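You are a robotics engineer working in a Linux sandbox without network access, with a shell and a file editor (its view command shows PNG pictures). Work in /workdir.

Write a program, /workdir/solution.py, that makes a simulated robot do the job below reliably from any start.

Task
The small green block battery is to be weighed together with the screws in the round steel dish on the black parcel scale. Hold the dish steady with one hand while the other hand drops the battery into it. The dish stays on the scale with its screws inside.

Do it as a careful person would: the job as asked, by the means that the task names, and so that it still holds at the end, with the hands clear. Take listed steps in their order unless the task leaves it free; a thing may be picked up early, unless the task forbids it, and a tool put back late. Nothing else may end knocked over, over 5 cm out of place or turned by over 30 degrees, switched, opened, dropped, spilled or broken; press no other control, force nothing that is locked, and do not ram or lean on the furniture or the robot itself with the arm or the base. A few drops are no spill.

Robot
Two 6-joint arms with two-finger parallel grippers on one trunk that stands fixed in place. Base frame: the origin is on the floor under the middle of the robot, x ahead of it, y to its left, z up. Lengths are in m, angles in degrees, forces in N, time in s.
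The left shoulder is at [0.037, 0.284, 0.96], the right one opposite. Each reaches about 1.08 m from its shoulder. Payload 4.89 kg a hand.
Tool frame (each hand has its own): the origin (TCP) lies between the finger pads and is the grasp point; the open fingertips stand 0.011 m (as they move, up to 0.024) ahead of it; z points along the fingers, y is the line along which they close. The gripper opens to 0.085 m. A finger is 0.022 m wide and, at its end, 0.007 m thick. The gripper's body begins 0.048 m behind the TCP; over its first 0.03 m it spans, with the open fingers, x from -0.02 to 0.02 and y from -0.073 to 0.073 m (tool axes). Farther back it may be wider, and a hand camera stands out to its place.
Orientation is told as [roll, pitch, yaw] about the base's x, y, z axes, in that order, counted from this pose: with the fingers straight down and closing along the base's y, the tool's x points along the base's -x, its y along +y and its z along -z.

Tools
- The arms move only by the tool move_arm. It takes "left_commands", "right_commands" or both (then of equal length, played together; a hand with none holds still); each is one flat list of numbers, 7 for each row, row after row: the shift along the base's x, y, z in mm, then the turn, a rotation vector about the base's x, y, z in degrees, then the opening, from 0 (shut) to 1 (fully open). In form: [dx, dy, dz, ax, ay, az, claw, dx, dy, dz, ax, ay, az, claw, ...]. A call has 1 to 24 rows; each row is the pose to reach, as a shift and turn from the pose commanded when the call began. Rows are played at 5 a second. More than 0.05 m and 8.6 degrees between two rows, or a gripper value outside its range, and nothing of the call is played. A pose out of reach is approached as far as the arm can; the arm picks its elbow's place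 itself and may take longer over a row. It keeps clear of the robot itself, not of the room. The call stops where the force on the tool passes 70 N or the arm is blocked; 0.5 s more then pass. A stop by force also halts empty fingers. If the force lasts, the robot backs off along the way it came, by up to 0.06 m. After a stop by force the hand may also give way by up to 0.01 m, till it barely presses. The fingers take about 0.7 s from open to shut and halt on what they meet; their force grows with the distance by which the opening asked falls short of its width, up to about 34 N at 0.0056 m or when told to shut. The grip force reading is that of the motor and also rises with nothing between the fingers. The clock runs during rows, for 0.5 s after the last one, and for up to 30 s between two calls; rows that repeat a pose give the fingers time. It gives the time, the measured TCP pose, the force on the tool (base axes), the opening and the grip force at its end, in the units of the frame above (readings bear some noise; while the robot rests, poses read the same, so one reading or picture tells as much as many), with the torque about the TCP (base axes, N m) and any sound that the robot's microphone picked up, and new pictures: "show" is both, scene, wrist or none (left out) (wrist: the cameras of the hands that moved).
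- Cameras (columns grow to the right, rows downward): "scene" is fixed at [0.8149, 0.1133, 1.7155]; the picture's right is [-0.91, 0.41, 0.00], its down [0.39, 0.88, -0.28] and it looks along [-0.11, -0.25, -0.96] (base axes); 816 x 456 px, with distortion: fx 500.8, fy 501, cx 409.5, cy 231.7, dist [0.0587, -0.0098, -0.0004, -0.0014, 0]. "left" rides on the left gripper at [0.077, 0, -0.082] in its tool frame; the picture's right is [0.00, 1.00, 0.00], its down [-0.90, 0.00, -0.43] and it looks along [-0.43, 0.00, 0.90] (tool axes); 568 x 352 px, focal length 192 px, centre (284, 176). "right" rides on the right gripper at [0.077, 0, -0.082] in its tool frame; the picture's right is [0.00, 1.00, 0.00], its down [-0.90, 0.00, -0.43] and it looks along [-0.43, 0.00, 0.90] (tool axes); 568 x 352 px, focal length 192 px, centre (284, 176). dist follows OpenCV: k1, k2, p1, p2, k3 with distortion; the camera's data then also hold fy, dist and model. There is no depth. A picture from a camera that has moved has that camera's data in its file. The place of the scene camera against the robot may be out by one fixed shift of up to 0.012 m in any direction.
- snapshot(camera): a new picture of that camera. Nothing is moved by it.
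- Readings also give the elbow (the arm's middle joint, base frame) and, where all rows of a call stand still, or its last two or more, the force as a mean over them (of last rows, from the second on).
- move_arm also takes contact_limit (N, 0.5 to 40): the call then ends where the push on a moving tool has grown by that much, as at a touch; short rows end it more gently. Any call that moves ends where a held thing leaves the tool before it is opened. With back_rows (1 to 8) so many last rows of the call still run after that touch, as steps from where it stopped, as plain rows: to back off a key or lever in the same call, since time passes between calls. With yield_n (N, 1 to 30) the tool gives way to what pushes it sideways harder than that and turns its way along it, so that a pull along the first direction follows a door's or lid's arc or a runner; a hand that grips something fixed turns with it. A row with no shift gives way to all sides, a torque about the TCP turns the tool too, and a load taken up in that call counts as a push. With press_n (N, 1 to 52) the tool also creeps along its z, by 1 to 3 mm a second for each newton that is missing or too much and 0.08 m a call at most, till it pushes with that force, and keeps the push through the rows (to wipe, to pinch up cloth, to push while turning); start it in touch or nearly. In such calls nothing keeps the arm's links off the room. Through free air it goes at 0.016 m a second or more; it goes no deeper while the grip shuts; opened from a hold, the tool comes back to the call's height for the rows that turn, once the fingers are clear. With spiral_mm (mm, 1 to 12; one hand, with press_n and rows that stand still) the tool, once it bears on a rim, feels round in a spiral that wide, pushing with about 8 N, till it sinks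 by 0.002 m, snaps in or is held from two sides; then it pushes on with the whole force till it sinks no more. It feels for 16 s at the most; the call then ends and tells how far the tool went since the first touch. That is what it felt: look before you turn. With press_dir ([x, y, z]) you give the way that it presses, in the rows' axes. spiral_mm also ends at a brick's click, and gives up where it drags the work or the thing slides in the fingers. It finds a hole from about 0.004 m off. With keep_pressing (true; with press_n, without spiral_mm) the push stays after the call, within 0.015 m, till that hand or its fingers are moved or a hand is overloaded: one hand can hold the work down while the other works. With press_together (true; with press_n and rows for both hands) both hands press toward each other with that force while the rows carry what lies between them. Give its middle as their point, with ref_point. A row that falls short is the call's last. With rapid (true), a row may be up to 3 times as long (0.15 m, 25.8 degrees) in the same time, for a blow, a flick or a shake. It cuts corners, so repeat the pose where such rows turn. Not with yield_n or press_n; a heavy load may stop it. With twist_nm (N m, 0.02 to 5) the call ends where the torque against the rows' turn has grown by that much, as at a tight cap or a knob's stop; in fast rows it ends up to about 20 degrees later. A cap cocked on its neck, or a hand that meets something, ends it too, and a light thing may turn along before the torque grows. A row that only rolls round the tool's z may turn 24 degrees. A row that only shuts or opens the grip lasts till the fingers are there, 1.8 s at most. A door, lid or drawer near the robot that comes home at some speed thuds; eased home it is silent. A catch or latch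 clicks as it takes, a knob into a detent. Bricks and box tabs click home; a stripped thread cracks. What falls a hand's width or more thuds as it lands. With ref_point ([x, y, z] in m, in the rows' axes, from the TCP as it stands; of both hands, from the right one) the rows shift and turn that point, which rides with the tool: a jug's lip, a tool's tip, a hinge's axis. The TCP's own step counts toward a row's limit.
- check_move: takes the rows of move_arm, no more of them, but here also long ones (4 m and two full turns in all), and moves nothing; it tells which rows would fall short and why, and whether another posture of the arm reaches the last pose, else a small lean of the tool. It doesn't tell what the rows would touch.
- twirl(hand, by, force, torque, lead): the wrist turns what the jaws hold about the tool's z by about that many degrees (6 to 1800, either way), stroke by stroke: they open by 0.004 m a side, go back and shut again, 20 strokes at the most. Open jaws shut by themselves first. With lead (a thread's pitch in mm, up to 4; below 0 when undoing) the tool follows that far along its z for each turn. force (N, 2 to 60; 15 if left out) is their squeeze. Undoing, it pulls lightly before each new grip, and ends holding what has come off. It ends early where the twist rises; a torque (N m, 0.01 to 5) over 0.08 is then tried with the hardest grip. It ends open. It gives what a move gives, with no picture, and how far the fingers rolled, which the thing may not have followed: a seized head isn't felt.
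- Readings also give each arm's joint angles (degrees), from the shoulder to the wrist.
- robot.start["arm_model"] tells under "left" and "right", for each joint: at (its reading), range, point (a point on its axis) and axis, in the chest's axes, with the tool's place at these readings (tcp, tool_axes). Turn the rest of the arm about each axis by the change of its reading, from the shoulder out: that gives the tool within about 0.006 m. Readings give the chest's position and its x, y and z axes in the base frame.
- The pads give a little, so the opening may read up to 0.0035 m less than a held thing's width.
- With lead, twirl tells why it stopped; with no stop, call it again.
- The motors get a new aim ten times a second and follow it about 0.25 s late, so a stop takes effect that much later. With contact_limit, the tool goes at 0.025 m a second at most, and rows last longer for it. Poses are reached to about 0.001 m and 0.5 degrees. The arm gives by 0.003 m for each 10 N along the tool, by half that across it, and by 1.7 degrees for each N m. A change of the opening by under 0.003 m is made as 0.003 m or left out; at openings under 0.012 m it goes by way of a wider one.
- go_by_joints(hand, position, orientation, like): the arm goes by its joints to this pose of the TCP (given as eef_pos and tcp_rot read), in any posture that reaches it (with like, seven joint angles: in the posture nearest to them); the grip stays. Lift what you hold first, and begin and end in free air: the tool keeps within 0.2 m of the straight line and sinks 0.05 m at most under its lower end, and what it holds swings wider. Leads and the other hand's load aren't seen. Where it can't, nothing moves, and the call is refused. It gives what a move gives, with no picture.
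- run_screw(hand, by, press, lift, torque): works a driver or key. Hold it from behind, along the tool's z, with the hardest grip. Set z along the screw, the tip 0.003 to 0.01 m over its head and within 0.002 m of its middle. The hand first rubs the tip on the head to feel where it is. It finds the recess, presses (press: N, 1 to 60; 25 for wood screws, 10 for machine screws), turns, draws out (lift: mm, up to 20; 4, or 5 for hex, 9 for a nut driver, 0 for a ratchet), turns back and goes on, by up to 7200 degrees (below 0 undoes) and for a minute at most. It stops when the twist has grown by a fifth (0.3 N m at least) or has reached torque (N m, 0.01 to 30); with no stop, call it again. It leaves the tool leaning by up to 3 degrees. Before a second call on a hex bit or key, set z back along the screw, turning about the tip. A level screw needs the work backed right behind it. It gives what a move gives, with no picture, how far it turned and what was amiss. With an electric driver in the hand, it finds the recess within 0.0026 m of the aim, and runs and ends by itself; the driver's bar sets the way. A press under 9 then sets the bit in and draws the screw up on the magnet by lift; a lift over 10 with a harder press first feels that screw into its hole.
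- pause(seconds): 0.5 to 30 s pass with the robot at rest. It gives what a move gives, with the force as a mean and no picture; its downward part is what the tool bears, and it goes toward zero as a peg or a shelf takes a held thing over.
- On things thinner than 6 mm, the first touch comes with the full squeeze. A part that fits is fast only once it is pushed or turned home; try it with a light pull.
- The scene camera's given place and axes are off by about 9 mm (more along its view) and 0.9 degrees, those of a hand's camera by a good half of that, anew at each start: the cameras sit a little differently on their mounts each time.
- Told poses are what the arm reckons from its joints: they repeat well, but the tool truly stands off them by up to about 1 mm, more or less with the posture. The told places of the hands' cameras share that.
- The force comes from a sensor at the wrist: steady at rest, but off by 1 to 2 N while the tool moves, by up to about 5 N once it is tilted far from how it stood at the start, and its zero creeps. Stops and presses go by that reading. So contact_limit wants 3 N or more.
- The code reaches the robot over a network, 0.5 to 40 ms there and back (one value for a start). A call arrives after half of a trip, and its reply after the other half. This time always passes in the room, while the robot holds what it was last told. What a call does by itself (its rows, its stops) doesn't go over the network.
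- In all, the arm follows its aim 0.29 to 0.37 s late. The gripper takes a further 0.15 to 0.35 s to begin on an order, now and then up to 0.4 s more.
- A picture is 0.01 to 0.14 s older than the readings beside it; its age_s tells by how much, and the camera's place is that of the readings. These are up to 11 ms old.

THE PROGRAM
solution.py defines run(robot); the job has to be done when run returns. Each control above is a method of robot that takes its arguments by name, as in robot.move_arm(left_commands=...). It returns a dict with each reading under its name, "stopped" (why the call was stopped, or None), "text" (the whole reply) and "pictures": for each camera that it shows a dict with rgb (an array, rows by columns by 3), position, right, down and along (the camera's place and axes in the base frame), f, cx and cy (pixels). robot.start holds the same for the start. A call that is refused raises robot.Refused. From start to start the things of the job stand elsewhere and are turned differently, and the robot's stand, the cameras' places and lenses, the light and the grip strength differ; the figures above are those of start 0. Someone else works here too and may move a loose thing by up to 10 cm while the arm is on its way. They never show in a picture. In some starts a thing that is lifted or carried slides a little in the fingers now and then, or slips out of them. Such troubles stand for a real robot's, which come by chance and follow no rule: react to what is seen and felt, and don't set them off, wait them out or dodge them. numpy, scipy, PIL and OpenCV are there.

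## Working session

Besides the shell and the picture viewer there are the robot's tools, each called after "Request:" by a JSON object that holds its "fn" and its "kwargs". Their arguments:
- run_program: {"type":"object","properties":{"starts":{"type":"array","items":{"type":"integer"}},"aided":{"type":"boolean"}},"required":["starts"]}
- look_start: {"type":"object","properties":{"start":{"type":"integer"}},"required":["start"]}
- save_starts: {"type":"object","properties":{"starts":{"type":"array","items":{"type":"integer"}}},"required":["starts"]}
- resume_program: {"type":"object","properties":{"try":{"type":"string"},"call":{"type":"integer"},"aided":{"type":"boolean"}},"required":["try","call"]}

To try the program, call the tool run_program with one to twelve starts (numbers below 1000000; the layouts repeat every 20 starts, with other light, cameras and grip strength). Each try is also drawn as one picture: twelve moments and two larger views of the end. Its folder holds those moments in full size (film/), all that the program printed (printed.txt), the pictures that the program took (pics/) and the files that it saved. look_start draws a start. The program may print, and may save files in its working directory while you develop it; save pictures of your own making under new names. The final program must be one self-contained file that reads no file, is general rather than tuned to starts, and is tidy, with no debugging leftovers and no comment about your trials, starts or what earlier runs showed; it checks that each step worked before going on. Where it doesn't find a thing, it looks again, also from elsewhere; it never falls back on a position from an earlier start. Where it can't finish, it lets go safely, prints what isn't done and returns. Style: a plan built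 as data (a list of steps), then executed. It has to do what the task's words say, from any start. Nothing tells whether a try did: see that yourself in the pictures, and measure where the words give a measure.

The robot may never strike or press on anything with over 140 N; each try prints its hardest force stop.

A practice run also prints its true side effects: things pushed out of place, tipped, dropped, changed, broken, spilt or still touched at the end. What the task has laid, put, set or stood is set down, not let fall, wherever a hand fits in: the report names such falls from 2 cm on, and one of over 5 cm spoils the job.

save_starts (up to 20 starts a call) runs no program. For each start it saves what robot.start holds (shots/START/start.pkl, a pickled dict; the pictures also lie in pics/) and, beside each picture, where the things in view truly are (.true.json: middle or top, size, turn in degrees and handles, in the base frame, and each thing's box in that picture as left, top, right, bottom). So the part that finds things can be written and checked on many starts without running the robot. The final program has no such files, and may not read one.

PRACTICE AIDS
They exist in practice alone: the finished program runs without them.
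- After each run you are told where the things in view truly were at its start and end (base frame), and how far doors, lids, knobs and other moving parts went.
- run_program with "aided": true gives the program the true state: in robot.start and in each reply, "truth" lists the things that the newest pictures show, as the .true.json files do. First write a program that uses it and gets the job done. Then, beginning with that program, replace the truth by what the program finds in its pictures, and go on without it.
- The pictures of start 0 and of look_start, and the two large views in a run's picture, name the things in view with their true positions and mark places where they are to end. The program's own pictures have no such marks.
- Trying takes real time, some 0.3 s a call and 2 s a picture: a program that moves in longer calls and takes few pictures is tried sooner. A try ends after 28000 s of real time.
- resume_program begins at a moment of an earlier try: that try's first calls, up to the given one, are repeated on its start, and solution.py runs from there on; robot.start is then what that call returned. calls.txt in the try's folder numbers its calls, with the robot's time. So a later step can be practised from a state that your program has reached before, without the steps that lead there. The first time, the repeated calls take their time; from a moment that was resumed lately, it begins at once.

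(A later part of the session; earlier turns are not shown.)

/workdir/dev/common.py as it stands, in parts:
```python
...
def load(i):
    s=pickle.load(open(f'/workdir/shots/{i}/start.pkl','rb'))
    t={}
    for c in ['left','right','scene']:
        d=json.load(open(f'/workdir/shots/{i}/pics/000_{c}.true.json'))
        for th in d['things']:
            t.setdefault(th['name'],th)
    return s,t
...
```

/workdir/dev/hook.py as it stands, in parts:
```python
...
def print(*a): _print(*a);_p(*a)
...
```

```bash
cd /workdir; sed -n 700,1100p dev/main.py; cat dev/hook.py; cat dev/drop.py
```

```text
        self.look_swings = cycle((0, -25, 20))

    def travel(self, hand, goal, opening):
        """Go to a pose by a way that keeps the whole hand above the dish's height."""
        def raised(pose):
            lowest = pose.to_base(hand_points(FULL_OPENING))[:, 2].min()
            return pose.shifted(max(self.desk + RIM_OVER_DESK + 0.015 - lowest, 0) * UP)

        hand.go(raised(hand.pose), raised(goal), goal, opening=opening)

    def look_at(self, hand, target, in_tool, azimuth):
        """A view from the most upright free pose that has the target about at this place in the tool frame."""
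        other_hand = cKDTree(next(other for other in self.hands if other is not hand).points())
        for further, tilt in product((0.0, 0.04, 0.08, 0.13, 0.2), range(0, 45, 5)):
            axes = leaning(azimuth, tilt)
            pose = Pose(target - axes @ in_tool - further * heading(hand.reach.azimuth(target)), axes)
            if (hand.reach.spare(pose) > 0.015
                    and other_hand.query(pose.to_base(hand_points(FULL_OPENING))[::3])[0].min() > 0.03):
                self.travel(hand, pose, FULL_OPENING)
                break
        return hand.look()

    def outlooks(self, hand):
        """Views of the desk from all cameras: as the hand stands, and then with it at further places."""
        def other_views():
            scene = View(self.robot.snapshot(camera="scene")["pictures"]["scene"])
            return [scene] + [other.look() for other in self.hands if other is not hand]

        yield [hand.look()] + other_views()
        for x, y in ((0.9, 0.15), (0.85, 0.35), (1.05, 0.2), (0.75, 0.1), (1.0, 0.0)):
            target = np.array([x, y * hand.side, self.desk])
            yield [self.look_at(hand, target, [0.03, 0, 0.27], hand.reach.azimuth(target))] + other_views()

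    def spots(self, spotter, views, height):
        """Places in reach where the views show something like a thing, the likeliest first."""
        places = ranked([sighting for view in views for sighting in spotter(view, self.desk + height)])
        return [place for place in places
                if place[0] > 0.5 and min(flat_distance(place, hand.reach.base) for hand in self.hands) < 1.13]

    def battery_spots(self, views):
        return self.spots(spot_battery, views, 0.02)

    def dish_spots(self, views):
        return self.spots(spot_dish, views, RIM_OVER_DESK)

    def share_the_work(self):
        """The hand on the battery's side of the dish picks, and the other one holds."""
        views = [View(self.robot.start["pictures"]["scene"])] + [hand.first_view for hand in self.hands]
        dishes, batteries = self.dish_spots(views), self.battery_spots(views)
        if dishes and batteries and batteries[0][1] > dishes[0][1]:
            self.picker, self.holder = self.hands

    def find_dish(self):
        for views in self.outlooks(self.holder):
            for place in self.dish_spots(views)[:2]:
                view = self.look_at(self.holder, place, [0.035, 0, 0.145], 0)
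                for seen in self.dish_spots([view])[:1]:
                    rim, match = fit_rim([view], seen, 0.015, 0.024)
                    if match > 0.55:
                        self.rim, self.dish_view, self.screws = rim, view, find_screws(view, rim)
                        self.desk = rim[2] - RIM_OVER_DESK
                        return
        raise Setback("the dish is not to be seen")

    def pinch_pose(self):
        """Fingers astride the wall on the holder's own side, leaning as the wall does."""
        hand = self.holder
        for around, tilt in product((0, 25, 50), range(0, 40, 5)):
            axes = turn(UP, hand.side * around) @ turn([1, 0, 0], -hand.side * WALL_FLARE) @ leaning(0, tilt)
            edge = self.rim + (RIM_RADIUS - 0.0025) * heading(hand.side * (90 + around))
            pose = Pose(edge, axes).backed(0.008)
            if min(hand.reach.spare(pose), hand.reach.spare(pose.backed(HOVER))) > 0.02:
                return pose
        raise Setback("the dish's rim is out of reach")

    def see_rim_again(self, views, upward):
        rim, match = fit_rim(views, self.rim, 0.009, upward)
        if match < 0.45 or flat_distance(rim, self.rim) > 0.008:
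            raise Setback("the dish is no longer where it was")
        self.rim, self.desk = rim, rim[2] - RIM_OVER_DESK

    def hold_dish(self):
        hand = self.holder
        self.travel(hand, self.pinch_pose().backed(HOVER), PINCH_OPENING)
        self.see_rim_again([self.dish_view, hand.look()], 0.009)
        pinch = self.pinch_pose()
        hand.go(pinch.backed(0.035))
        hand.go(pinch, contact_limit=5)
        seen_before = self.rim
        self.see_rim_again([hand.look()], 0.0)
        if flat_distance(self.rim, seen_before) > 0.002:
            hand.go(pinch.shifted(self.rim - seen_before), contact_limit=5)
        hand.grip(0.012)
        hand.grip(0)
        hand.move(hand.pose.shifted(-0.0005 * UP))      # leaves the dish's weight on the scale
        self.check_hold()
        self.see_rim_again([hand.look()], 0.0)
        self.planner = Planner(self.picker, hand, self.rim, self.screws)
        for view in (self.picker.first_view, self.dish_view):
            self.planner.map.add(view, self.desk)

    def check_hold(self):
        self.holder.reading = self.robot.pause(seconds=0.5)
        if not self.holder.holds(0.001, 0.011):
            raise Setback("the dish's wall is not between the fingers")

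    def shows_battery_in_dish(self, view):
        return any(flat_distance(place, self.rim) < RIM_RADIUS - 0.005
                   for _, place in spot_battery(view, self.rim[2] - 0.01))

    def find_battery(self):
        hand, self.battery_in_dish = self.picker, False
        for views in self.outlooks(hand):
            for place in self.battery_spots(views)[:3]:
                view = self.look_at(hand, place, [0.02, 0, 0.12], hand.reach.azimuth(place) + next(self.look_swings))
                if self.shows_battery_in_dish(view) and self.shows_battery_in_dish(self.holder.look()):
                    self.battery_in_dish = True
                    return
                for seen in self.battery_spots([view])[:2]:
                    battery, match = fit_battery([view], seen, self.desk)
                    if match > 0.55:
                        self.battery, self.battery_view = battery, view
                        self.planner.map.add(view, self.desk, battery)
                        return
        raise Setback("the battery is not to be seen")

    def see_battery_again(self, starts=None):
        """Fit the battery to a new view and the last one together, if it has stayed where it was."""
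        view, place = self.picker.look(), self.battery.centre
        if Patch(view, place).overlap(self.battery) > 0.3:
            battery, match = fit_battery([self.battery_view, view], place, self.desk, starts)
            if match > max(0.5, fit_battery([view], place, self.desk, [battery])[1] - 0.15):
                self.battery, self.battery_view = battery, view
                return
        raise Setback("the battery is no longer where it was")

    def aim_at_battery(self):
        """Bring the open fingers before the battery, and choose the grasp anew from what they see there."""
        grasp = self.planner.choose_grasp(self.battery)
        self.travel(self.picker, grasp.pose.backed(HOVER), grasp.opening)
        self.see_battery_again()
        self.grasp = self.planner.choose_grasp(self.battery)
        self.travel(self.picker, self.grasp.pose.backed(HOVER), self.grasp.opening)

    def grasp_battery(self):
        hand, grasp = self.picker, self.grasp
        self.planner.failed_poses.append(grasp.pose)
        hand.go(grasp.pose.backed(0.045))
        if not hand.move(grasp.pose, contact_limit=4):
            hand.move(hand.pose.backed(0.002))
        self.see_battery_again([self.battery])
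        if pad_overlap(hand.pose, self.battery) < LEAST_PAD_OVERLAP:
            raise Setback("the fingers did not get round the battery")
        closing = hand.pose.axes[:, 1]
        aside = hand.pose.to_tool(self.battery.centre)[1]
        if abs(aside) > 0.0015:
            hand.move(hand.pose.shifted(aside * closing), contact_limit=4)
        hand.grip(0)
        if not hand.holds(grasp.width - 0.005, self.battery.span(closing) + 0.006):
            raise Setback("the fingers did not shut on the battery")
        self.planner.failed_poses.pop()
        self.grasp = grasp._replace(pose=hand.pose, width=hand.opening, battery=self.battery)

    def battery_in_hand(self):
        return self.picker.holds(0.01, FULL_OPENING)

    def check_load(self):
        if not self.battery_in_hand():
            raise Setback("the battery slipped out of the fingers")

    def carry_battery(self):
        self.release = self.planner.choose_release(self.grasp)[1]
        if self.release is None:
            raise Setback("the dish is out of reach with this grasp")
        path = self.planner.carry_path(self.grasp, self.release)
        self.picker.move(*path)
        self.check_load()
        if np.linalg.norm(self.picker.pose.point - path[-1].point) > 0.008:
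            raise Setback("the hand did not get over the dish")

    def lower_battery(self, goal):
        """Go down to a pose, or until the battery touches; a touch far above it is tried once more."""
        hand = self.picker
        touched = not hand.move(goal, contact_limit=3)
        if touched and self.battery_in_hand() and hand.pose.point[2] > goal.point[2] + 0.012:
            touched = not hand.move(goal, contact_limit=4)
        if touched:
            hand.move(hand.pose.shifted(0.002 * UP))

    def drop_battery(self):
        self.lower_battery(self.release)
        self.check_load()
        self.let_go(self.picker, self.picker.opening + 2 * RELEASE_ROOM, 0.04)

    def see_battery_in_dish(self):
        self.battery_in_dish = all(self.shows_battery_in_dish(hand.look()) for hand in self.hands)
        if not self.battery_in_dish:
            raise Setback("the battery is not seen in the dish")

    def let_go(self, hand, opening, rise):
        """Open the fingers, lift them, and draw them off along their length."""
        if hand.pose.point[2] < self.desk + 0.11:
            hand.grip(max(opening, hand.asked_opening))
            raised = hand.pose.shifted(rise * UP)
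            hand.move(raised, raised.backed(HOVER), step=0.02)

    def let_go_of_dish(self):
        self.let_go(self.holder, PINCH_OPENING, 0.0)

    def let_go_of_battery(self):
        """Free the picking hand; what it still holds is set down first."""
        hand = self.picker
        if self.battery_in_hand():
            self.lower_battery(hand.pose.at_height(min(self.grasp.pose.point[2], hand.pose.point[2])))
        self.let_go(hand, hand.opening + 2 * RELEASE_ROOM if hand.asked_opening == 0 else 0.0, 0.03)

    def let_go_of_both(self):
        self.let_go_of_battery()
        self.let_go_of_dish()

    def check_result(self):
        views = [self.holder.look(), self.picker.look()]
        rim, match = fit_rim(views[:1], self.rim, 0.021, 0.0)
        if match < 0.45 or flat_distance(rim, self.rim) > 0.02 or not any(map(self.shows_battery_in_dish, views)):
            raise Setback("the dish is not seen in its place with the battery inside")

    def withdraw(self):
        for hand in self.hands:
            away = -0.12 * heading(hand.reach.azimuth(hand.pose.point)) + 0.03 * hand.side * heading(90.0)
            hand.move(hand.pose.shifted(away).at_height(max(hand.pose.point[2], self.desk + 0.22)))

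    def start_over(self):
        self.let_go_of_both()
        self.withdraw()


class Step(NamedTuple):
    name: str
    do: Callable
    undo: Callable = None       # frees the hands after a setback
    resume: Callable = None     # the step to go on from after a setback; with none, the job ends there
    fetches: bool = False       # not needed once the battery lies in the dish


PLAN = [
    Step("share the work between the hands", Job.share_the_work),
    Step("find the dish", Job.find_dish),
    Step("hold the dish by its rim", Job.hold_dish, Job.let_go_of_dish, Job.find_dish),
    Step("find the battery", Job.find_battery),
    Step("aim at the battery", Job.aim_at_battery, Job.let_go_of_battery, Job.find_battery, True),
    Step("grasp the battery", Job.grasp_battery, Job.let_go_of_battery, Job.find_battery, True),
    Step("carry the battery over the dish", Job.carry_battery, Job.let_go_of_battery, Job.find_battery, True),
    Step("make sure that the dish is held", Job.check_hold, Job.start_over, Job.find_dish, True),
    Step("drop the battery into the dish", Job.drop_battery, Job.let_go_of_battery, Job.find_battery, True),
    Step("see the battery lie in the dish", Job.see_battery_in_dish, None, Job.find_battery, True),
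    Step("let go of the dish", Job.let_go_of_dish),
    Step("check the result", Job.check_result, Job.withdraw, Job.find_dish),
    Step("take the hands clear", Job.withdraw),
]
MOST_SETBACKS = 12


def attempt(job, name, action):
    """Do one thing and tell whether it worked."""
    try:
        action(job)
    except (Setback, job.robot.Refused) as trouble:
        print(f"Could not {name}: {trouble}.")
        return False
    return True


def run(robot):
    job = Job(robot)
    index = setbacks = 0
    while index < len(PLAN):
        step = PLAN[index]
        if (step.fetches and job.battery_in_dish) or attempt(job, step.name, step.do):
            index += 1
            continue
        setbacks += 1
        if step.resume is None or setbacks > MOST_SETBACKS:
            attempt(job, "let go", Job.start_over)
            print("Not done: " + "; ".join(later.name for later in PLAN[index:-1]) + ".")
            return
        if step.undo:
            attempt(job, "free the hands", step.undo)
        index = [earlier.do for earlier in PLAN].index(step.resume)
    print("Done: the battery lies in the dish on the scale.")


# ---- development logging
import pickle as _pickle, time as _time
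_LOG=[];_TRUE={};_NOTES=open('notes.txt','w')
def _p(*a): _print('#%d'%(len(_LOG)-1),*a,file=_NOTES,flush=True)
_print=print
def print(*a): _print(*a);_p(*a)
def _note(r):
    for t in r.get('truth') or []:
        if t['name'] in ('steel parts dish','block battery'): _TRUE[t['name']]=t
class _Proxy:
    def __init__(s,r): s._r=r; s.start=r.start; s.Refused=r.Refused; _LOG.append(('start',{},r.start)); _note(r.start)
    def __getattr__(s,n):
        f=getattr(s._r,n)
        def g(**k):
            r=f(**k); _LOG.append((n,k,r)); _note(r)
            h=[x for x in ('left','right') if x+'_commands' in k]
            if h:
                h=h[0]
                if r['stopped'] or 'sound' in r['text'] or 'hear' in r['text'] or 'short' in r['text']: _p('   #%d'%(len(_LOG)-1),r['clock'],h,r[h+'_eef_pos'],r[h+'_tcp_rot'],'F',r[h+'_wrist_force'],'o',r[h+'_opening'],'elb',r[h+'_joint angles'][3],(r['stopped'] or '')[:70],[l for l in r['text'].split('\n') if 'sound' in l or 'hear' in l or 'short' in l] or '')
            return r
        return g
def _wrap(name,show):
    f=globals()[name]
    def g(*a,**k):
        t=_time.process_time();r=f(*a,**k);_p('      ',name,show(r),'%.1fs'%(_time.process_time()-t));return r
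    globals()[name]=g
def _err(p,n,dz):
    t=_TRUE.get(n)
    return None if t is None else (np.round((p-t['centre']-dz*UP)*1000,1).tolist(),t['yaw'],t['tilt'])
#_wrap('fit_rim',lambda r:(r[0].round(4).tolist(),round(float(r[1]),2),'err',_err(r[0],'steel parts dish',.021)))
_wrap('fit_battery',lambda r:(r[0].centre.round(4).tolist(),round(float(r[0].yaw),1),r[0].size,round(float(r[1]),2),'err',_err(r[0].centre,'block battery',-.0015)))
#_wrap('mount_shift',lambda r:(r*1000).round(1))
_wrap('find_screws',lambda r:(r[:,:2]*1000).round().tolist())
def _named(step):
    print('==',step.name)
_cg=Planner.choose_grasp
def _choose(s,b):
    t=_time.process_time();g=_cg(s,b);c,p=s.choose_release(g)
    _p('       grasp az %.0f width %.4f open %.3f tilt %.0f spare %.3f'%(g.azimuth,g.width,g.opening,np.degrees(np.arccos(-g.pose.axes[2,2])),s.reach.spare(g.pose)),'release cost %.2f spare %.3f'%(c,s.reach.spare(p)),(p.point-s.rim).round(3),'%.1fs'%(_time.process_time()-t));return g
Planner.choose_grasp=_choose
_run=run
def run(robot):
    try: _run(_Proxy(robot))
    finally: _pickle.dump(_LOG,open('log.pkl','wb'))


# ---- development only: let the battery fall beside the rim once, to exercise the recovery
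_dropped=[]
def _carry(job):
    if _dropped: return Job.carry_battery(job)
    _dropped.append(1)
    rng=np.random.default_rng(int(job.robot.start['pictures']['scene']['rgb'].sum())%100000+_SEED)
    hand=job.picker; rel=job.planner.choose_release(job.grasp)[1]; path=job.planner.carry_path(job.grasp,rel)
    off=job.grasp.pose.to_tool(job.grasp.battery.centre); r=rng.uniform(.078,.115)
    fine=[q for a,b in zip(path,path[1:]) for q in a.steps_to(b,.003)]
    stop=[p for p in fine if flat_distance(p.to_base(off),job.rim)<r][0]
    k=[i for i,p in enumerate(path) if flat_distance(p.to_base(off),job.rim)<r][0]
    stop=Pose(stop.point+.008*UP,turn(stop.axes[:,1],rng.uniform(-12,12))@turn(heading(hand.reach.azimuth(stop.point)),rng.uniform(-14,14))@stop.axes)
    if not hand.move(*path[:k],stop): return job.check_load()
    hand.grip(0.06); hand.move(hand.pose.shifted(.02*UP)); hand.grip(0)
    raise Setback('test drop at r=%.3f'%r)
PLAN[:]=[s._replace(do=_carry) if s.do is Job.carry_battery else s for s in PLAN]
```

```bash
cd /workdir/runs; for s in 28 21 34; do echo "=== $s"; cat 012_start$s/printed.txt | head -20; cut -c1-220 012_start$s/notes.txt | head -40; done; ls 012_start28 012_start28/pics | head -40
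```

```text
=== 28
Could not carry the battery over the dish: test drop at r=0.091.
Could not aim at the battery: no grasp of the battery is in reach.
Could not aim at the battery: no grasp of the battery is in reach.
Could not aim at the battery: no grasp of the battery is in reach.
Could not aim at the battery: no grasp of the battery is in reach.
Could not aim at the battery: no grasp of the battery is in reach.
Could not aim at the battery: no grasp of the battery is in reach.
Could not aim at the battery: no grasp of the battery is in reach.
Could not aim at the battery: no grasp of the battery is in reach.
Could not aim at the battery: no grasp of the battery is in reach.
Could not aim at the battery: no grasp of the battery is in reach.
Could not aim at the battery: no grasp of the battery is in reach.
Could not aim at the battery: no grasp of the battery is in reach.
Not done: aim at the battery; grasp the battery; carry the battery over the dish; make sure that the dish is held; drop the battery into the dish; see the battery lie in the dish; let go of the dish; check the result.
#5        find_screws [[-21.0, -11.0], [5.0, 21.0], [16.0, -18.0]] 0.0s
#20        fit_battery ([0.8978, -0.1916, 0.7709], -73.2, (0.0255, 0.017, 0.0445), 0.84, 'err', ([1.8, 1.4, -1.6], -75.0, 0)) 0.4s
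#20        grasp az 17 width 0.0255 open 0.051 tilt 40 spare 0.195 release cost 1.37 spare 0.030 [-0.041 -0.022  0.011] 1.0s
#22        fit_battery ([0.8975, -0.1918, 0.7728], 106.2, (0.0255, 0.017, 0.0445), 0.96, 'err', ([1.5, 1.2, 0.3], -75.0, 0)) 0.6s
#22        fit_battery ([0.8992, -0.1913, 0.7722], 105.8, (0.0255, 0.017, 0.0445), 0.96, 'err', ([3.2, 1.7, -0.3], -75.0, 0)) 0.0s
#22        grasp az 16 width 0.0255 open 0.052 tilt 40 spare 0.196 release cost 1.37 spare 0.030 [-0.041 -0.022  0.011] 0.8s
#26        fit_battery ([0.8982, -0.1917, 0.7727], 106.4, (0.0255, 0.017, 0.0445), 0.95, 'err', ([2.2, 1.3, 0.2], -75.0, 0)) 0.0s
#26        fit_battery ([0.8978, -0.1918, 0.7728], 107.5, (0.0255, 0.017, 0.0445), 0.95, 'err', ([1.8, 1.2, 0.3], -75.0, 0)) 0.0s
#31 Could not carry the battery over the dish: test drop at r=0.091.
#36        fit_battery ([1.0436, -0.0078, 0.7591], 93.8, (0.0445, 0.0255, 0.017), 0.91, 'err', ([2.6, 4.2, 1.6], 4.0, 90)) 0.1s
#36 Could not aim at the battery: no grasp of the battery is in reach.
#41        fit_battery ([1.0423, -0.0047, 0.7592], 93.9, (0.0445, 0.0255, 0.017), 0.94, 'err', ([1.3, 7.3, 1.7], 4.0, 90)) 0.2s
#41 Could not aim at the battery: no grasp of the battery is in reach.
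#46        fit_battery ([1.0431, -0.0057, 0.7587], 92.7, (0.0445, 0.0255, 0.017), 0.94, 'err', ([2.1, 6.3, 1.2], 4.0, 90)) 0.2s
#46 Could not aim at the battery: no grasp of the battery is in reach.
#51        fit_battery ([1.0429, -0.0079, 0.7591], 93.5, (0.0445, 0.0255, 0.017), 0.91, 'err', ([1.9, 4.1, 1.6], 4.0, 90)) 0.1s
#51 Could not aim at the battery: no grasp of the battery is in reach.
#56        fit_battery ([1.0421, -0.0046, 0.7592], 93.8, (0.0445, 0.0255, 0.017), 0.94, 'err', ([1.1, 7.4, 1.7], 4.0, 90)) 0.2s
#56 Could not aim at the battery: no grasp of the battery is in reach.
#61        fit_battery ([1.0428, -0.0058, 0.7588], -87.0, (0.0445, 0.0255, 0.017), 0.94, 'err', ([1.8, 6.2, 1.3], 4.0, 90)) 0.2s
#61 Could not aim at the battery: no grasp of the battery is in reach.
#66        fit_battery ([1.0428, -0.0075, 0.7594], 93.7, (0.0445, 0.0255, 0.017), 0.91, 'err', ([1.8, 4.5, 1.9], 4.0, 90)) 0.1s
#66 Could not aim at the battery: no grasp of the battery is in reach.
#71        fit_battery ([1.0419, -0.0051, 0.7592], -86.3, (0.0445, 0.0255, 0.017), 0.94, 'err', ([0.9, 6.9, 1.7], 4.0, 90)) 0.2s
#71 Could not aim at the battery: no grasp of the battery is in reach.
#76        fit_battery ([1.0428, -0.0058, 0.7586], 92.8, (0.0445, 0.0255, 0.017), 0.94, 'err', ([1.8, 6.2, 1.1], 4.0, 90)) 0.2s
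#76 Could not aim at the battery: no grasp of the battery is in reach.
#81        fit_battery ([1.0428, -0.0078, 0.7594], 94.0, (0.0445, 0.0255, 0.017), 0.91, 'err', ([1.8, 4.2, 1.9], 4.0, 90)) 0.1s
#81 Could not aim at the battery: no grasp of the battery is in reach.
#86        fit_battery ([1.0422, -0.0048, 0.7594], -86.4, (0.0445, 0.0255, 0.017), 0.94, 'err', ([1.2, 7.2, 1.9], 4.0, 90)) 0.2s
#86 Could not aim at the battery: no grasp of the battery is in reach.
#91        fit_battery ([1.0428, -0.0058, 0.759], 92.8, (0.0445, 0.0255, 0.017), 0.94, 'err', ([1.8, 6.2, 1.5], 4.0, 90)) 0.2s
#91 Could not aim at the battery: no grasp of the battery is in reach.
#95 Not done: aim at the battery; grasp the battery; carry the battery over the dish; make sure that the dish is held; drop the battery into the dish; see the battery lie in the dish; let go of the dish; check the result
=== 21
Could not carry the battery over the dish: the battery slipped out of the fingers.
Could not aim at the battery: the battery is no longer where it was.
Done: the battery lies in the dish on the scale.
#5        find_screws [[-19.0, -14.0], [-17.0, -6.0], [10.0, 19.0], [18.0, -17.0]] 0.0s
#20        fit_battery ([0.8021, -0.0777, 0.7688], 80.9, (0.0255, 0.017, 0.0445), 0.91, 'err', ([1.1, 0.3, -3.7], 82.0, 0)) 0.5s
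#20        grasp az 81 width 0.0170 open 0.043 tilt 15 spare 0.143 release cost 1.12 spare 0.024 [-0.008 -0.033  0.016] 0.9s
#22        fit_battery ([0.8018, -0.0777, 0.7703], 82.8, (0.0255, 0.017, 0.0445), 0.95, 'err', ([0.8, 0.3, -2.2], 82.0, 0)) 0.5s
#22        fit_battery ([0.8019, -0.0767, 0.7698], 83.1, (0.0255, 0.017, 0.0445), 0.96, 'err', ([0.9, 1.3, -2.7], 82.0, 0)) 0.0s
#22        grasp az 83 width 0.0170 open 0.043 tilt 15 spare 0.141 release cost 1.12 spare 0.024 [-0.008 -0.033  0.016] 0.9s
#26        fit_battery ([0.802, -0.0771, 0.7711], 82.5, (0.0255, 0.017, 0.0445), 0.95, 'err', ([1.0, 0.9, -1.4], 82.0, 0)) 0.0s
#26        fit_battery ([0.8023, -0.0767, 0.7712], 81.4, (0.0255, 0.017, 0.0445), 0.95, 'err', ([1.3, 1.3, -1.3], 82.0, 0)) 0.0s
#28    #28 39.6 right [0.8839, 0.018, 0.8765] [2.0, -9.2, 43.3] F [-0.1, -0.1, 0.1] o 0.0 elb 22.3 stopped in row 11 (right hand): the held thing left the tool; the comm 
#28 Could not carry the battery over the dish: the battery slipped out of the fingers.
#33        fit_battery ([1.0417, -0.4387, 0.7531], 100.1, (0.0445, 0.0255, 0.017), 0.61, 'err', ([157.7, -421.7, -19.4], 53.0, 0)) 0.4s
#33        grasp az 10 width 0.0445 open 0.078 tilt 25 spare 0.042 release cost 4.69 spare 0.039 [-0.006  0.     0.004] 0.5s
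#35        fit_battery ([1.0425, -0.4392, 0.7528], 100.0, (0.0445, 0.0255, 0.017), 0.42, 'err', ([158.5, -422.2, -19.7], 53.0, 0)) 0.9s
#35        fit_battery ([1.0424, -0.4392, 0.7532], 100.4, (0.0445, 0.0255, 0.017), 0.42, 'err', ([158.4, -422.2, -19.3], 53.0, 0)) 0.0s
#35 Could not aim at the battery: the battery is no longer where it was.
#42        fit_battery ([0.8842, -0.0161, 0.7717], 55.6, (0.0255, 0.017, 0.0445), 0.92, 'err', ([0.2, 0.9, -0.8], 53.0, 0)) 0.3s
#42        grasp az 56 width 0.0170 open 0.043 tilt 15 spare 0.062 release cost 1.12 spare 0.024 [-0.008 -0.033  0.016] 0.4s
#44        fit_battery ([0.8842, -0.0165, 0.7724], 55.6, (0.0255, 0.017, 0.0445), 0.92, 'err', ([0.2, 0.5, -0.1], 53.0, 0)) 0.5s
#44        fit_battery ([0.8841, -0.0171, 0.7729], 55.1, (0.0255, 0.017, 0.0445), 0.92, 'err', ([0.1, -0.1, 0.4], 53.0, 0)) 0.0s
#44        grasp az 56 width 0.0170 open 0.043 tilt 15 spare 0.062 release cost 1.12 spare 0.024 [-0.008 -0.033  0.016] 0.4s
#48        fit_battery ([0.8836, -0.0177, 0.7737], 54.7, (0.0255, 0.017, 0.0445), 0.94, 'err', ([-0.4, -0.7, 1.2], 53.0, 0)) 0.0s
#48        fit_battery ([0.8835, -0.0177, 0.7736], 54.6, (0.0255, 0.017, 0.0445), 0.94, 'err', ([-0.5, -0.7, 1.1], 53.0, 0)) 0.0s
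#62 Done: the battery lies in the dish on the scale.
=== 34
Could not carry the battery over the dish: the battery slipped out of the fingers.
Could not carry the battery over the dish: the battery slipped out of the fingers.
Done: the battery lies in the dish on the scale.
#5        find_screws [[-19.0, -12.0], [4.0, 18.0]] 0.0s
#20        fit_battery ([0.9525, -0.1314, 0.7687], 141.1, (0.0255, 0.017, 0.0445), 0.86, 'err', ([1.5, 0.6, -3.8], -44.0, 0)) 0.4s
#20        grasp az 51 width 0.0255 open 0.052 tilt 35 spare 0.094 release cost 1.16 spare 0.036 [-0.033 -0.029  0.012] 0.8s
#22        fit_battery ([0.9516, -0.1314, 0.771], 139.4, (0.0255, 0.017, 0.0445), 0.93, 'err', ([0.6, 0.6, -1.5], -44.0, 0)) 0.6s
#22        fit_battery ([0.953, -0.13, 0.7705], 138.1, (0.0255, 0.017, 0.0445), 0.94, 'err', ([2.0, 2.0, -2.0], -44.0, 0)) 0.0s
#22        grasp az 49 width 0.0255 open 0.052 tilt 35 spare 0.097 release cost 1.16 spare 0.036 [-0.033 -0.029  0.012] 0.8s
#26        fit_battery ([0.9524, -0.1306, 0.7712], 138.5, (0.0255, 0.017, 0.0445), 0.95, 'err', ([1.4, 1.4, -1.3], -44.0, 0)) 0.0s
#26        fit_battery ([0.9523, -0.1307, 0.7714], 139.4, (0.0255, 0.017, 0.0445), 0.96, 'err', ([1.3, 1.3, -1.1], -44.0, 0)) 0.0s
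#28    #28 37.9 right [0.9579, -0.0292, 0.8709] [4.8, -33.4, 23.4] F [0.0, -0.5, -0.3] o 0.0 elb 45.4 stopped in row 8 (right hand): the held thing left the tool; the comma 
#28 Could not carry the battery over the dish: the battery slipped out of the fingers.
#33        fit_battery ([0.9371, -0.0776, 0.7575], 3.0, (0.0445, 0.0255, 0.017), 0.93, 'err', ([2.1, 1.4, 0.0], 93.0, 90)) 0.3s
#33        grasp az 3 width 0.0255 open 0.052 tilt 40 spare 0.118 release cost 3.30 spare 0.027 [-0.009 -0.036  0.004] 0.9s
#35        fit_battery ([0.937, -0.0778, 0.7582], 183.5, (0.0445, 0.0255, 0.017), 0.9, 'err', ([2.0, 1.2, 0.7], 93.0, 90)) 0.7s
#35        fit_battery ([0.9412, -0.0783, 0.7567], 182.9, (0.0445, 0.0255, 0.017), 0.93, 'err', ([6.2, 0.7, -0.8], 93.0, 90)) 0.0s
#35        grasp az 4 width 0.0255 open 0.052 tilt 40 spare 0.119 release cost 3.30 spare 0.027 [-0.009 -0.036  0.004] 0.8s
#39        fit_battery ([0.9414, -0.0784, 0.7568], 183.5, (0.0445, 0.0255, 0.017), 0.93, 'err', ([6.4, 0.6, -0.7], 93.0, 90)) 0.0s
#39        fit_battery ([0.9409, -0.0787, 0.757], 183.3, (0.0445, 0.0255, 0.017), 0.93, 'err', ([5.9, 0.3, -0.5], 93.0, 90)) 0.0s
#42    #42 56.0 right [0.9807, -0.0726, 0.8488] [0.5, -39.9, 17.9] F [0.8, -0.5, -1.5] o 0.0 elb 49.7 stopped in row 5 (right hand): the held thing left the tool; the comma 
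#42 Could not carry the battery over the dish: the battery slipped out of the fingers.
#49        fit_battery ([0.9626, -0.0848, 0.7565], 15.2, (0.0445, 0.0255, 0.017), 0.95, 'err', ([2.6, 1.2, -1.0], 105.0, 90)) 0.3s
#49        grasp az 15 width 0.0255 open 0.052 tilt 40 spare 0.106 release cost 3.30 spare 0.027 [-0.009 -0.036  0.004] 0.6s
#51        fit_battery ([0.9623, -0.0851, 0.7578], 14.9, (0.0445, 0.0255, 0.017), 0.93, 'err', ([2.3, 0.9, 0.3], 105.0, 90)) 0.7s
#51        fit_battery ([0.9655, -0.0841, 0.7568], 15.1, (0.0445, 0.0255, 0.017), 0.94, 'err', ([5.5, 1.9, -0.7], 105.0, 90)) 0.0s
#51        grasp az 15 width 0.0255 open 0.052 tilt 40 spare 0.106 release cost 3.30 spare 0.027 [-0.009 -0.036  0.004] 0.7s
#55        fit_battery ([0.9665, -0.0839, 0.7563], 15.7, (0.0445, 0.0255, 0.017), 0.79, 'err', ([6.5, 2.1, -1.2], 105.0, 90)) 0.0s
#55        fit_battery ([0.9669, -0.0841, 0.7563], 16.2, (0.0445, 0.0255, 0.017), 0.79, 'err', ([6.9, 1.9, -1.2], 105.0, 90)) 0.0s
#69 Done: the battery lies in the dish on the scale.
012_start28:
calls.txt
film
film.png
log.pkl
notes.txt
pics
printed.txt
solution.py

012_start28/pics:
000_left.json
000_left.png
000_right.json
000_right.png
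000_scene.json
000_scene.png
001_left.json
001_left.png
002_scene.json
002_scene.png
003_right.json
003_right.png
006_left.json
006_left.png
008_left.json
008_left.png
012_left.json
012_left.png
017_left.json
017_left.png
018_right.json
018_right.png
019_scene.json
019_scene.png
020_left.json
020_left.png
022_right.json
022_right.png
025_right.json
```

```bash
cd /workdir; ls runs/012_start21/pics | grep png | tr '\n' ' '; cat runs/012_start21/calls.txt | cut -c1-120 | sed -n 26,45p; cat dev/t12.py; cat dev/logs.py; cat dev/common.py
```

```text
000_left.png 000_right.png 000_scene.png 001_left.png 002_scene.png 003_right.png 005_left.png 008_left.png 011_left.png 017_left.png 018_right.png 019_scene.png 020_left.png 022_right.png 025_right.png 030_right.png 033_right.png 034_scene.png 035_left.png 037_right.png 040_right.png 043_right.png 044_scene.png 045_left.png 047_right.png 050_right.png 055_right.png 063_left.png 064_right.png 068_left.png 069_right.png 26 35.2 s snapshot
27 36.9 s move_arm
28 39.6 s move_arm
29 39.6 s snapshot
30 39.6 s snapshot
31 39.6 s snapshot
32 43.4 s move_arm
33 43.4 s snapshot
34 48.9 s move_arm
35 48.9 s snapshot
36 50.6 s move_arm
37 52.5 s move_arm
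38 52.5 s snapshot
39 52.6 s snapshot
40 52.6 s snapshot
41 56.9 s move_arm
42 56.9 s snapshot
43 60.0 s move_arm
44 60.0 s snapshot
45 62.5 s move_arm
from logs import *
import sys
run=sys.argv[1]; ids=list(map(int,sys.argv[2:]))
L=pickle.load(open(f'/workdir/runs/{run}/log.pkl','rb'))
ims=[]
for i in ids:
    p=list(L[i][2]['pictures'].values())[0]['rgb']; p=cv2.resize(p,(568,352)).copy(); cv2.putText(p,str(i),(5,20),0,.7,(255,0,0),2); ims.append(p)
while len(ims)%3: ims.append(ims[0]*0)
save('t12',np.vstack([np.hstack(ims[i:i+3]) for i in range(0,len(ims),3)]))
import pickle,numpy as np,cv2,importlib,glob
import main as M
from common import save,pose
class FakeRobot:
    def __init__(s,start): s.start=start
def views(run,hand='right'):
    """yield (index, view, truth dict) for hand snapshots of a run"""
    L=pickle.load(open(f'/workdir/runs/{run}/log.pkl','rb'))
    h=M.Hand(FakeRobot(L[0][2]),hand); T={}
    for i,(n,k,r) in enumerate(L):
        for t in r.get('truth') or []: T[t['name']]=t
        if n in('move_arm','pause'): h.reading=r
        if n=='snapshot' and k['camera']==hand: yield i,h.view_of(r),dict(T)
import json,pickle,numpy as np,cv2
def load(i):
    s=pickle.load(open(f'/workdir/shots/{i}/start.pkl','rb'))
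    t={}
    for c in ['left','right','scene']:
        d=json.load(open(f'/workdir/shots/{i}/pics/000_{c}.true.json'))
        for th in d['things']:
            t.setdefault(th['name'],th)
    return s,t
def save(n,rgb): cv2.imwrite(f'/workdir/view/{n}.png',np.ascontiguousarray(rgb[...,::-1]))
from scipy.spatial.transform import Rotation as Rot
DOWN=np.diag([-1.,1.,-1.])
def pose(s,h): return np.array(s[h+'_eef_pos']), Rot.from_euler('xyz',s[h+'_tcp_rot'],degrees=True).as_matrix()@DOWN
def proj(p,X):
    d=np.asarray(X)-p['position']; z=d@p['along']
    return np.stack([p['cx']+p['f']*(d@p['right'])/z,p['cy']+p['f']*(d@p['down'])/z],-1)
```

View /workdir/runs/012_start28/film.png

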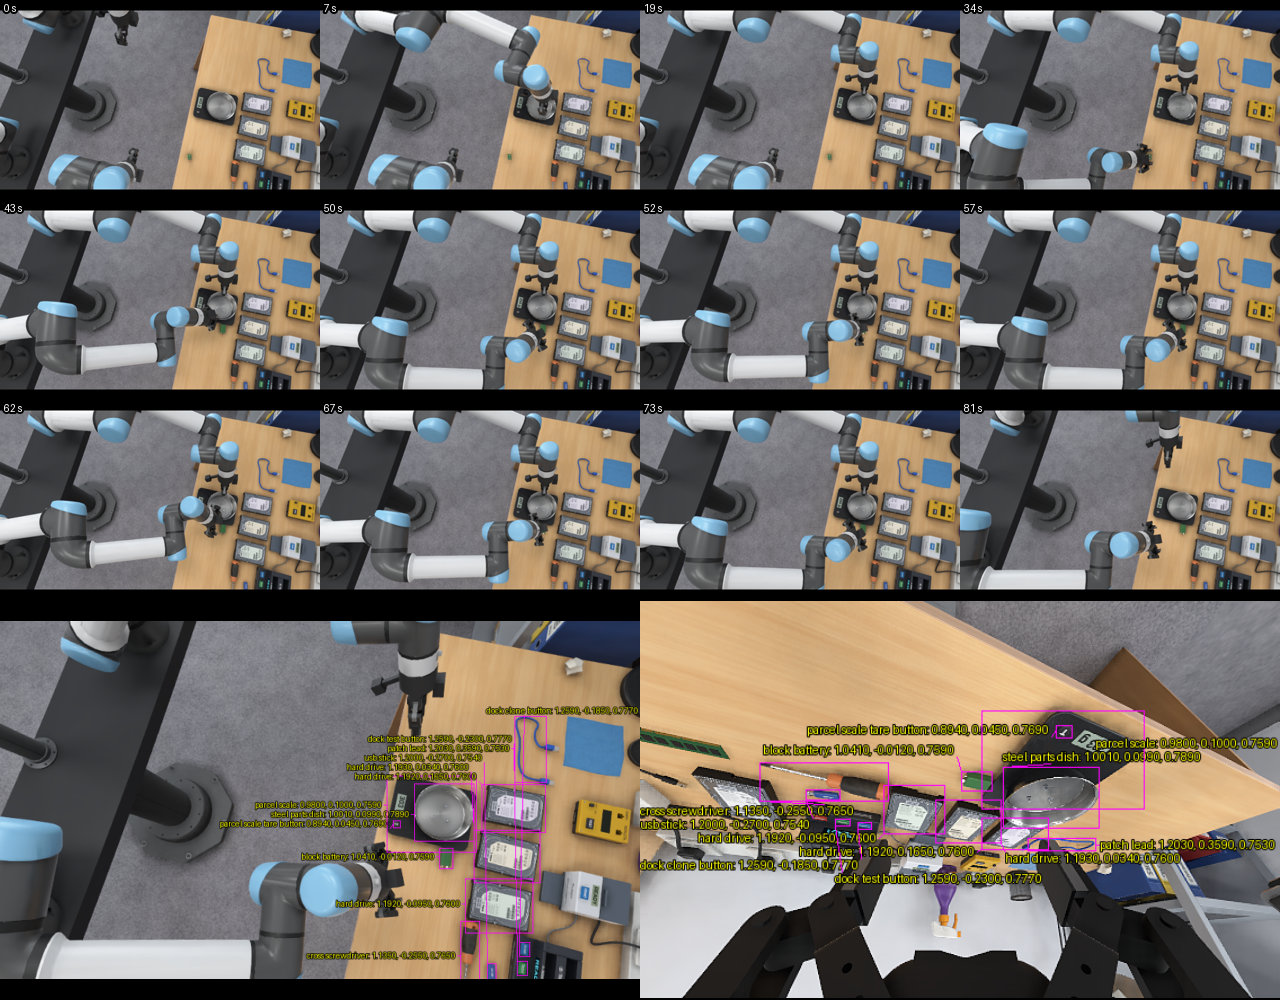

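```bash
cd /workdir/dev; python3 t12.py 012_start21 29 30 31 33 35 42
```

```text
(no output)
```

View /workdir/view/t12.png

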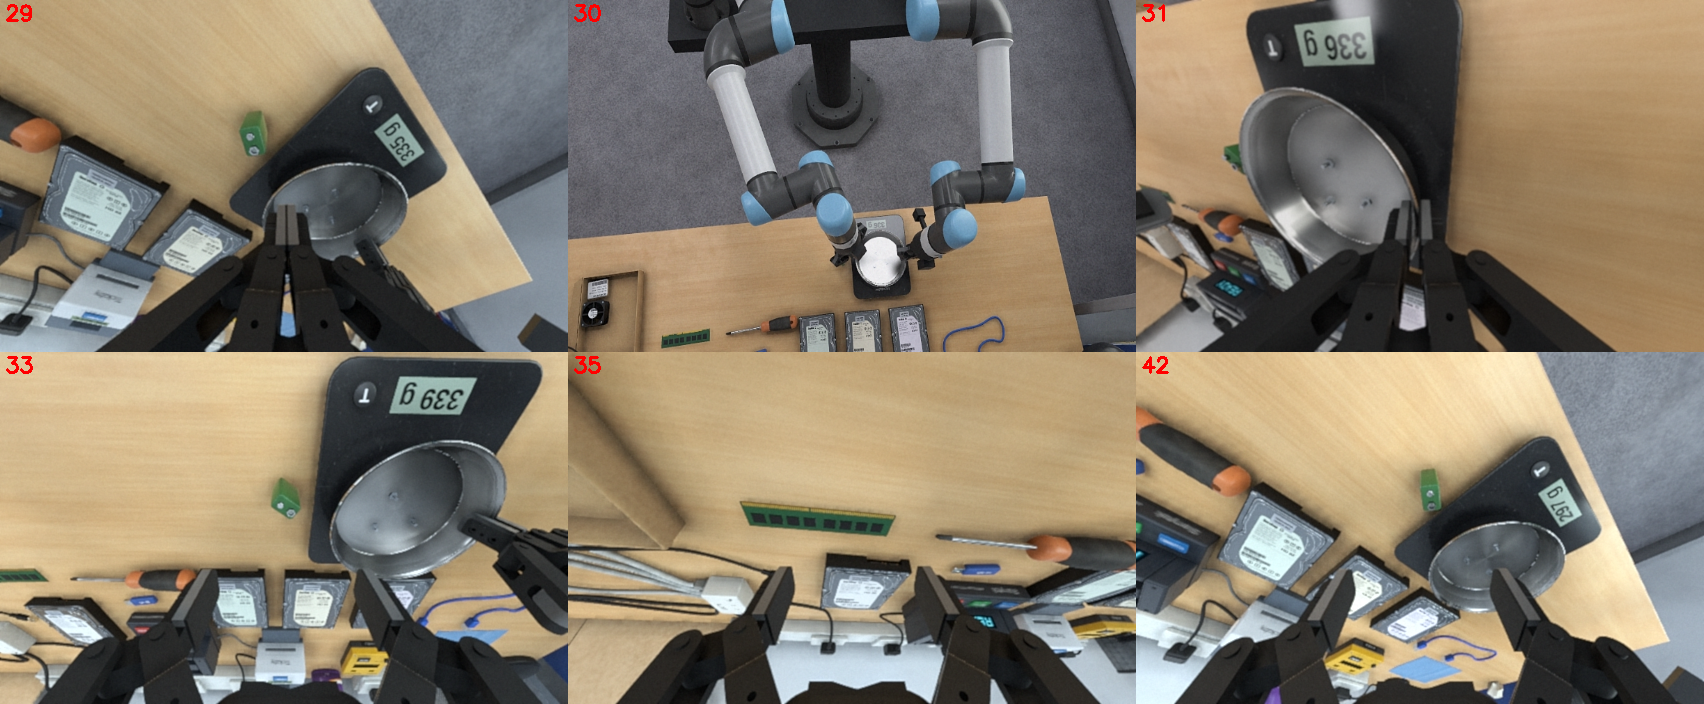

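```bash
cd /workdir/dev; cat > t14.py <<'E'
import pickle,glob,numpy as np
for f in sorted(glob.glob('/workdir/runs/*/log.pkl')):
    L=pickle.load(open(f,'rb')); first={}; out=[]
    gr=False
    for i,(n,k,r) in enumerate(L):
        if 'right_commands' in k and k['right_commands'][-1]==0: break
        for t in r.get('truth') or []:
            key=t['name']
            if key not in('block battery','steel parts dish','parcel scale'): continue
            c=np.array(t['centre'])
            if key in first and np.linalg.norm(c-first[key])>.008: out.append((i,key,(c-first[key]).round(3).tolist()))
            first[key]=c
    print(f.split('/')[-2],out if out else '',end='; ')
E
python3 t14.py
```

```text
Traceback (most recent call last):
  File "/workdir/dev/t14.py", line 5, in <module>
    for i,(n,k,r) in enumerate(L):
          ^^^^^^^
ValueError: too many values to unpack (expected 3)
```

```bash
cd /workdir/dev; sed -i 's/for i,(n,k,r) in enumerate(L):/for i,e in enumerate(L):\n        k,r=(e[1],e[2]) if len(e)>=3 and isinstance(e[2],dict) else ({},{})/' t14.py; python3 t14.py; python3 - <<'E'
import pickle,glob
f=sorted(glob.glob('/workdir/runs/*/log.pkl'))[0]; L=pickle.load(open(f,'rb')); print(f,type(L),[type(x) for x in L[0]])
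E
```

```text
/workdir/runs/002_start0/log.pkl <class 'list'> [<class 'str'>, <class 'str'>, <class 'str'>, <class 'str'>, <class 'str'>, <class 'str'>, <class 'str'>, <class 'str'>, <class 'str'>, <class 'str'>, <class 'str'>, <class 'str'>, <class 'str'>, <class 'str'>, <class 'str'>, <class 'str'>, <class 'str'>, <class 'str'>, <class 'str'>, <class 'str'>, <class 'str'>, <class 'str'>, <class 'str'>, <class 'str'>]Traceback (most recent call last):
  File "/workdir/dev/t14.py", line 6, in <module>
    k,r=(e[1],e[2]) if len(e)>=3 and isinstance(e[2],dict) else ({},{})
                                                ~^^^
KeyError: 2
```

```bash
cd /workdir/dev; cat > t14.py <<'E'
import pickle,glob,numpy as np
for f in sorted(glob.glob('/workdir/runs/*/log.pkl')):
    L=pickle.load(open(f,'rb')); first={}; out=[]
    if not isinstance(L[0],tuple) or len(L[0])!=3: continue
    for i,(n,k,r) in enumerate(L):
        if 'right_commands' in k and k['right_commands'][-1]==0: break
        for t in r.get('truth') or []:
            key=t['name']
            if key not in('block battery','steel parts dish','parcel scale'): continue
            c=np.array(t['centre'])
            if key in first and np.linalg.norm(c-first[key])>.008: out.append((i,key,(c-first[key]).round(3).tolist()))
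            first[key]=c
    print(f.split('/')[-2],out if out else '',end='; ')
E
python3 t14.py
```

```text
005_start1 ; 005_start5 ; 005_start7 ; 006_start1 ; 006_start5 ; 006_start7 ; 007_start11 ; 007_start2 ; 007_start3 ; 007_start4 ; 007_start5 ; 007_start6 ; 007_start8 ; 007_start9 ; 008_start10 ; 008_start12 ; 008_start2 ; 008_start5 ; 008_start8 ; 008_start9 ; 009_start13 ; 009_start14 ; 009_start15 ; 009_start16 ; 009_start17 ; 009_start18 ; 009_start19 ; 010_start21 ; 010_start23 ; 010_start27 ; 010_start28 ; 010_start29 ; 010_start31 ; 010_start34 ; 010_start35 ; 011_start29 ; 012_start21 ; 012_start23 ; 012_start27 ; 012_start28 ; 012_start31 ; 012_start34 ; 012_start35 ; 
```

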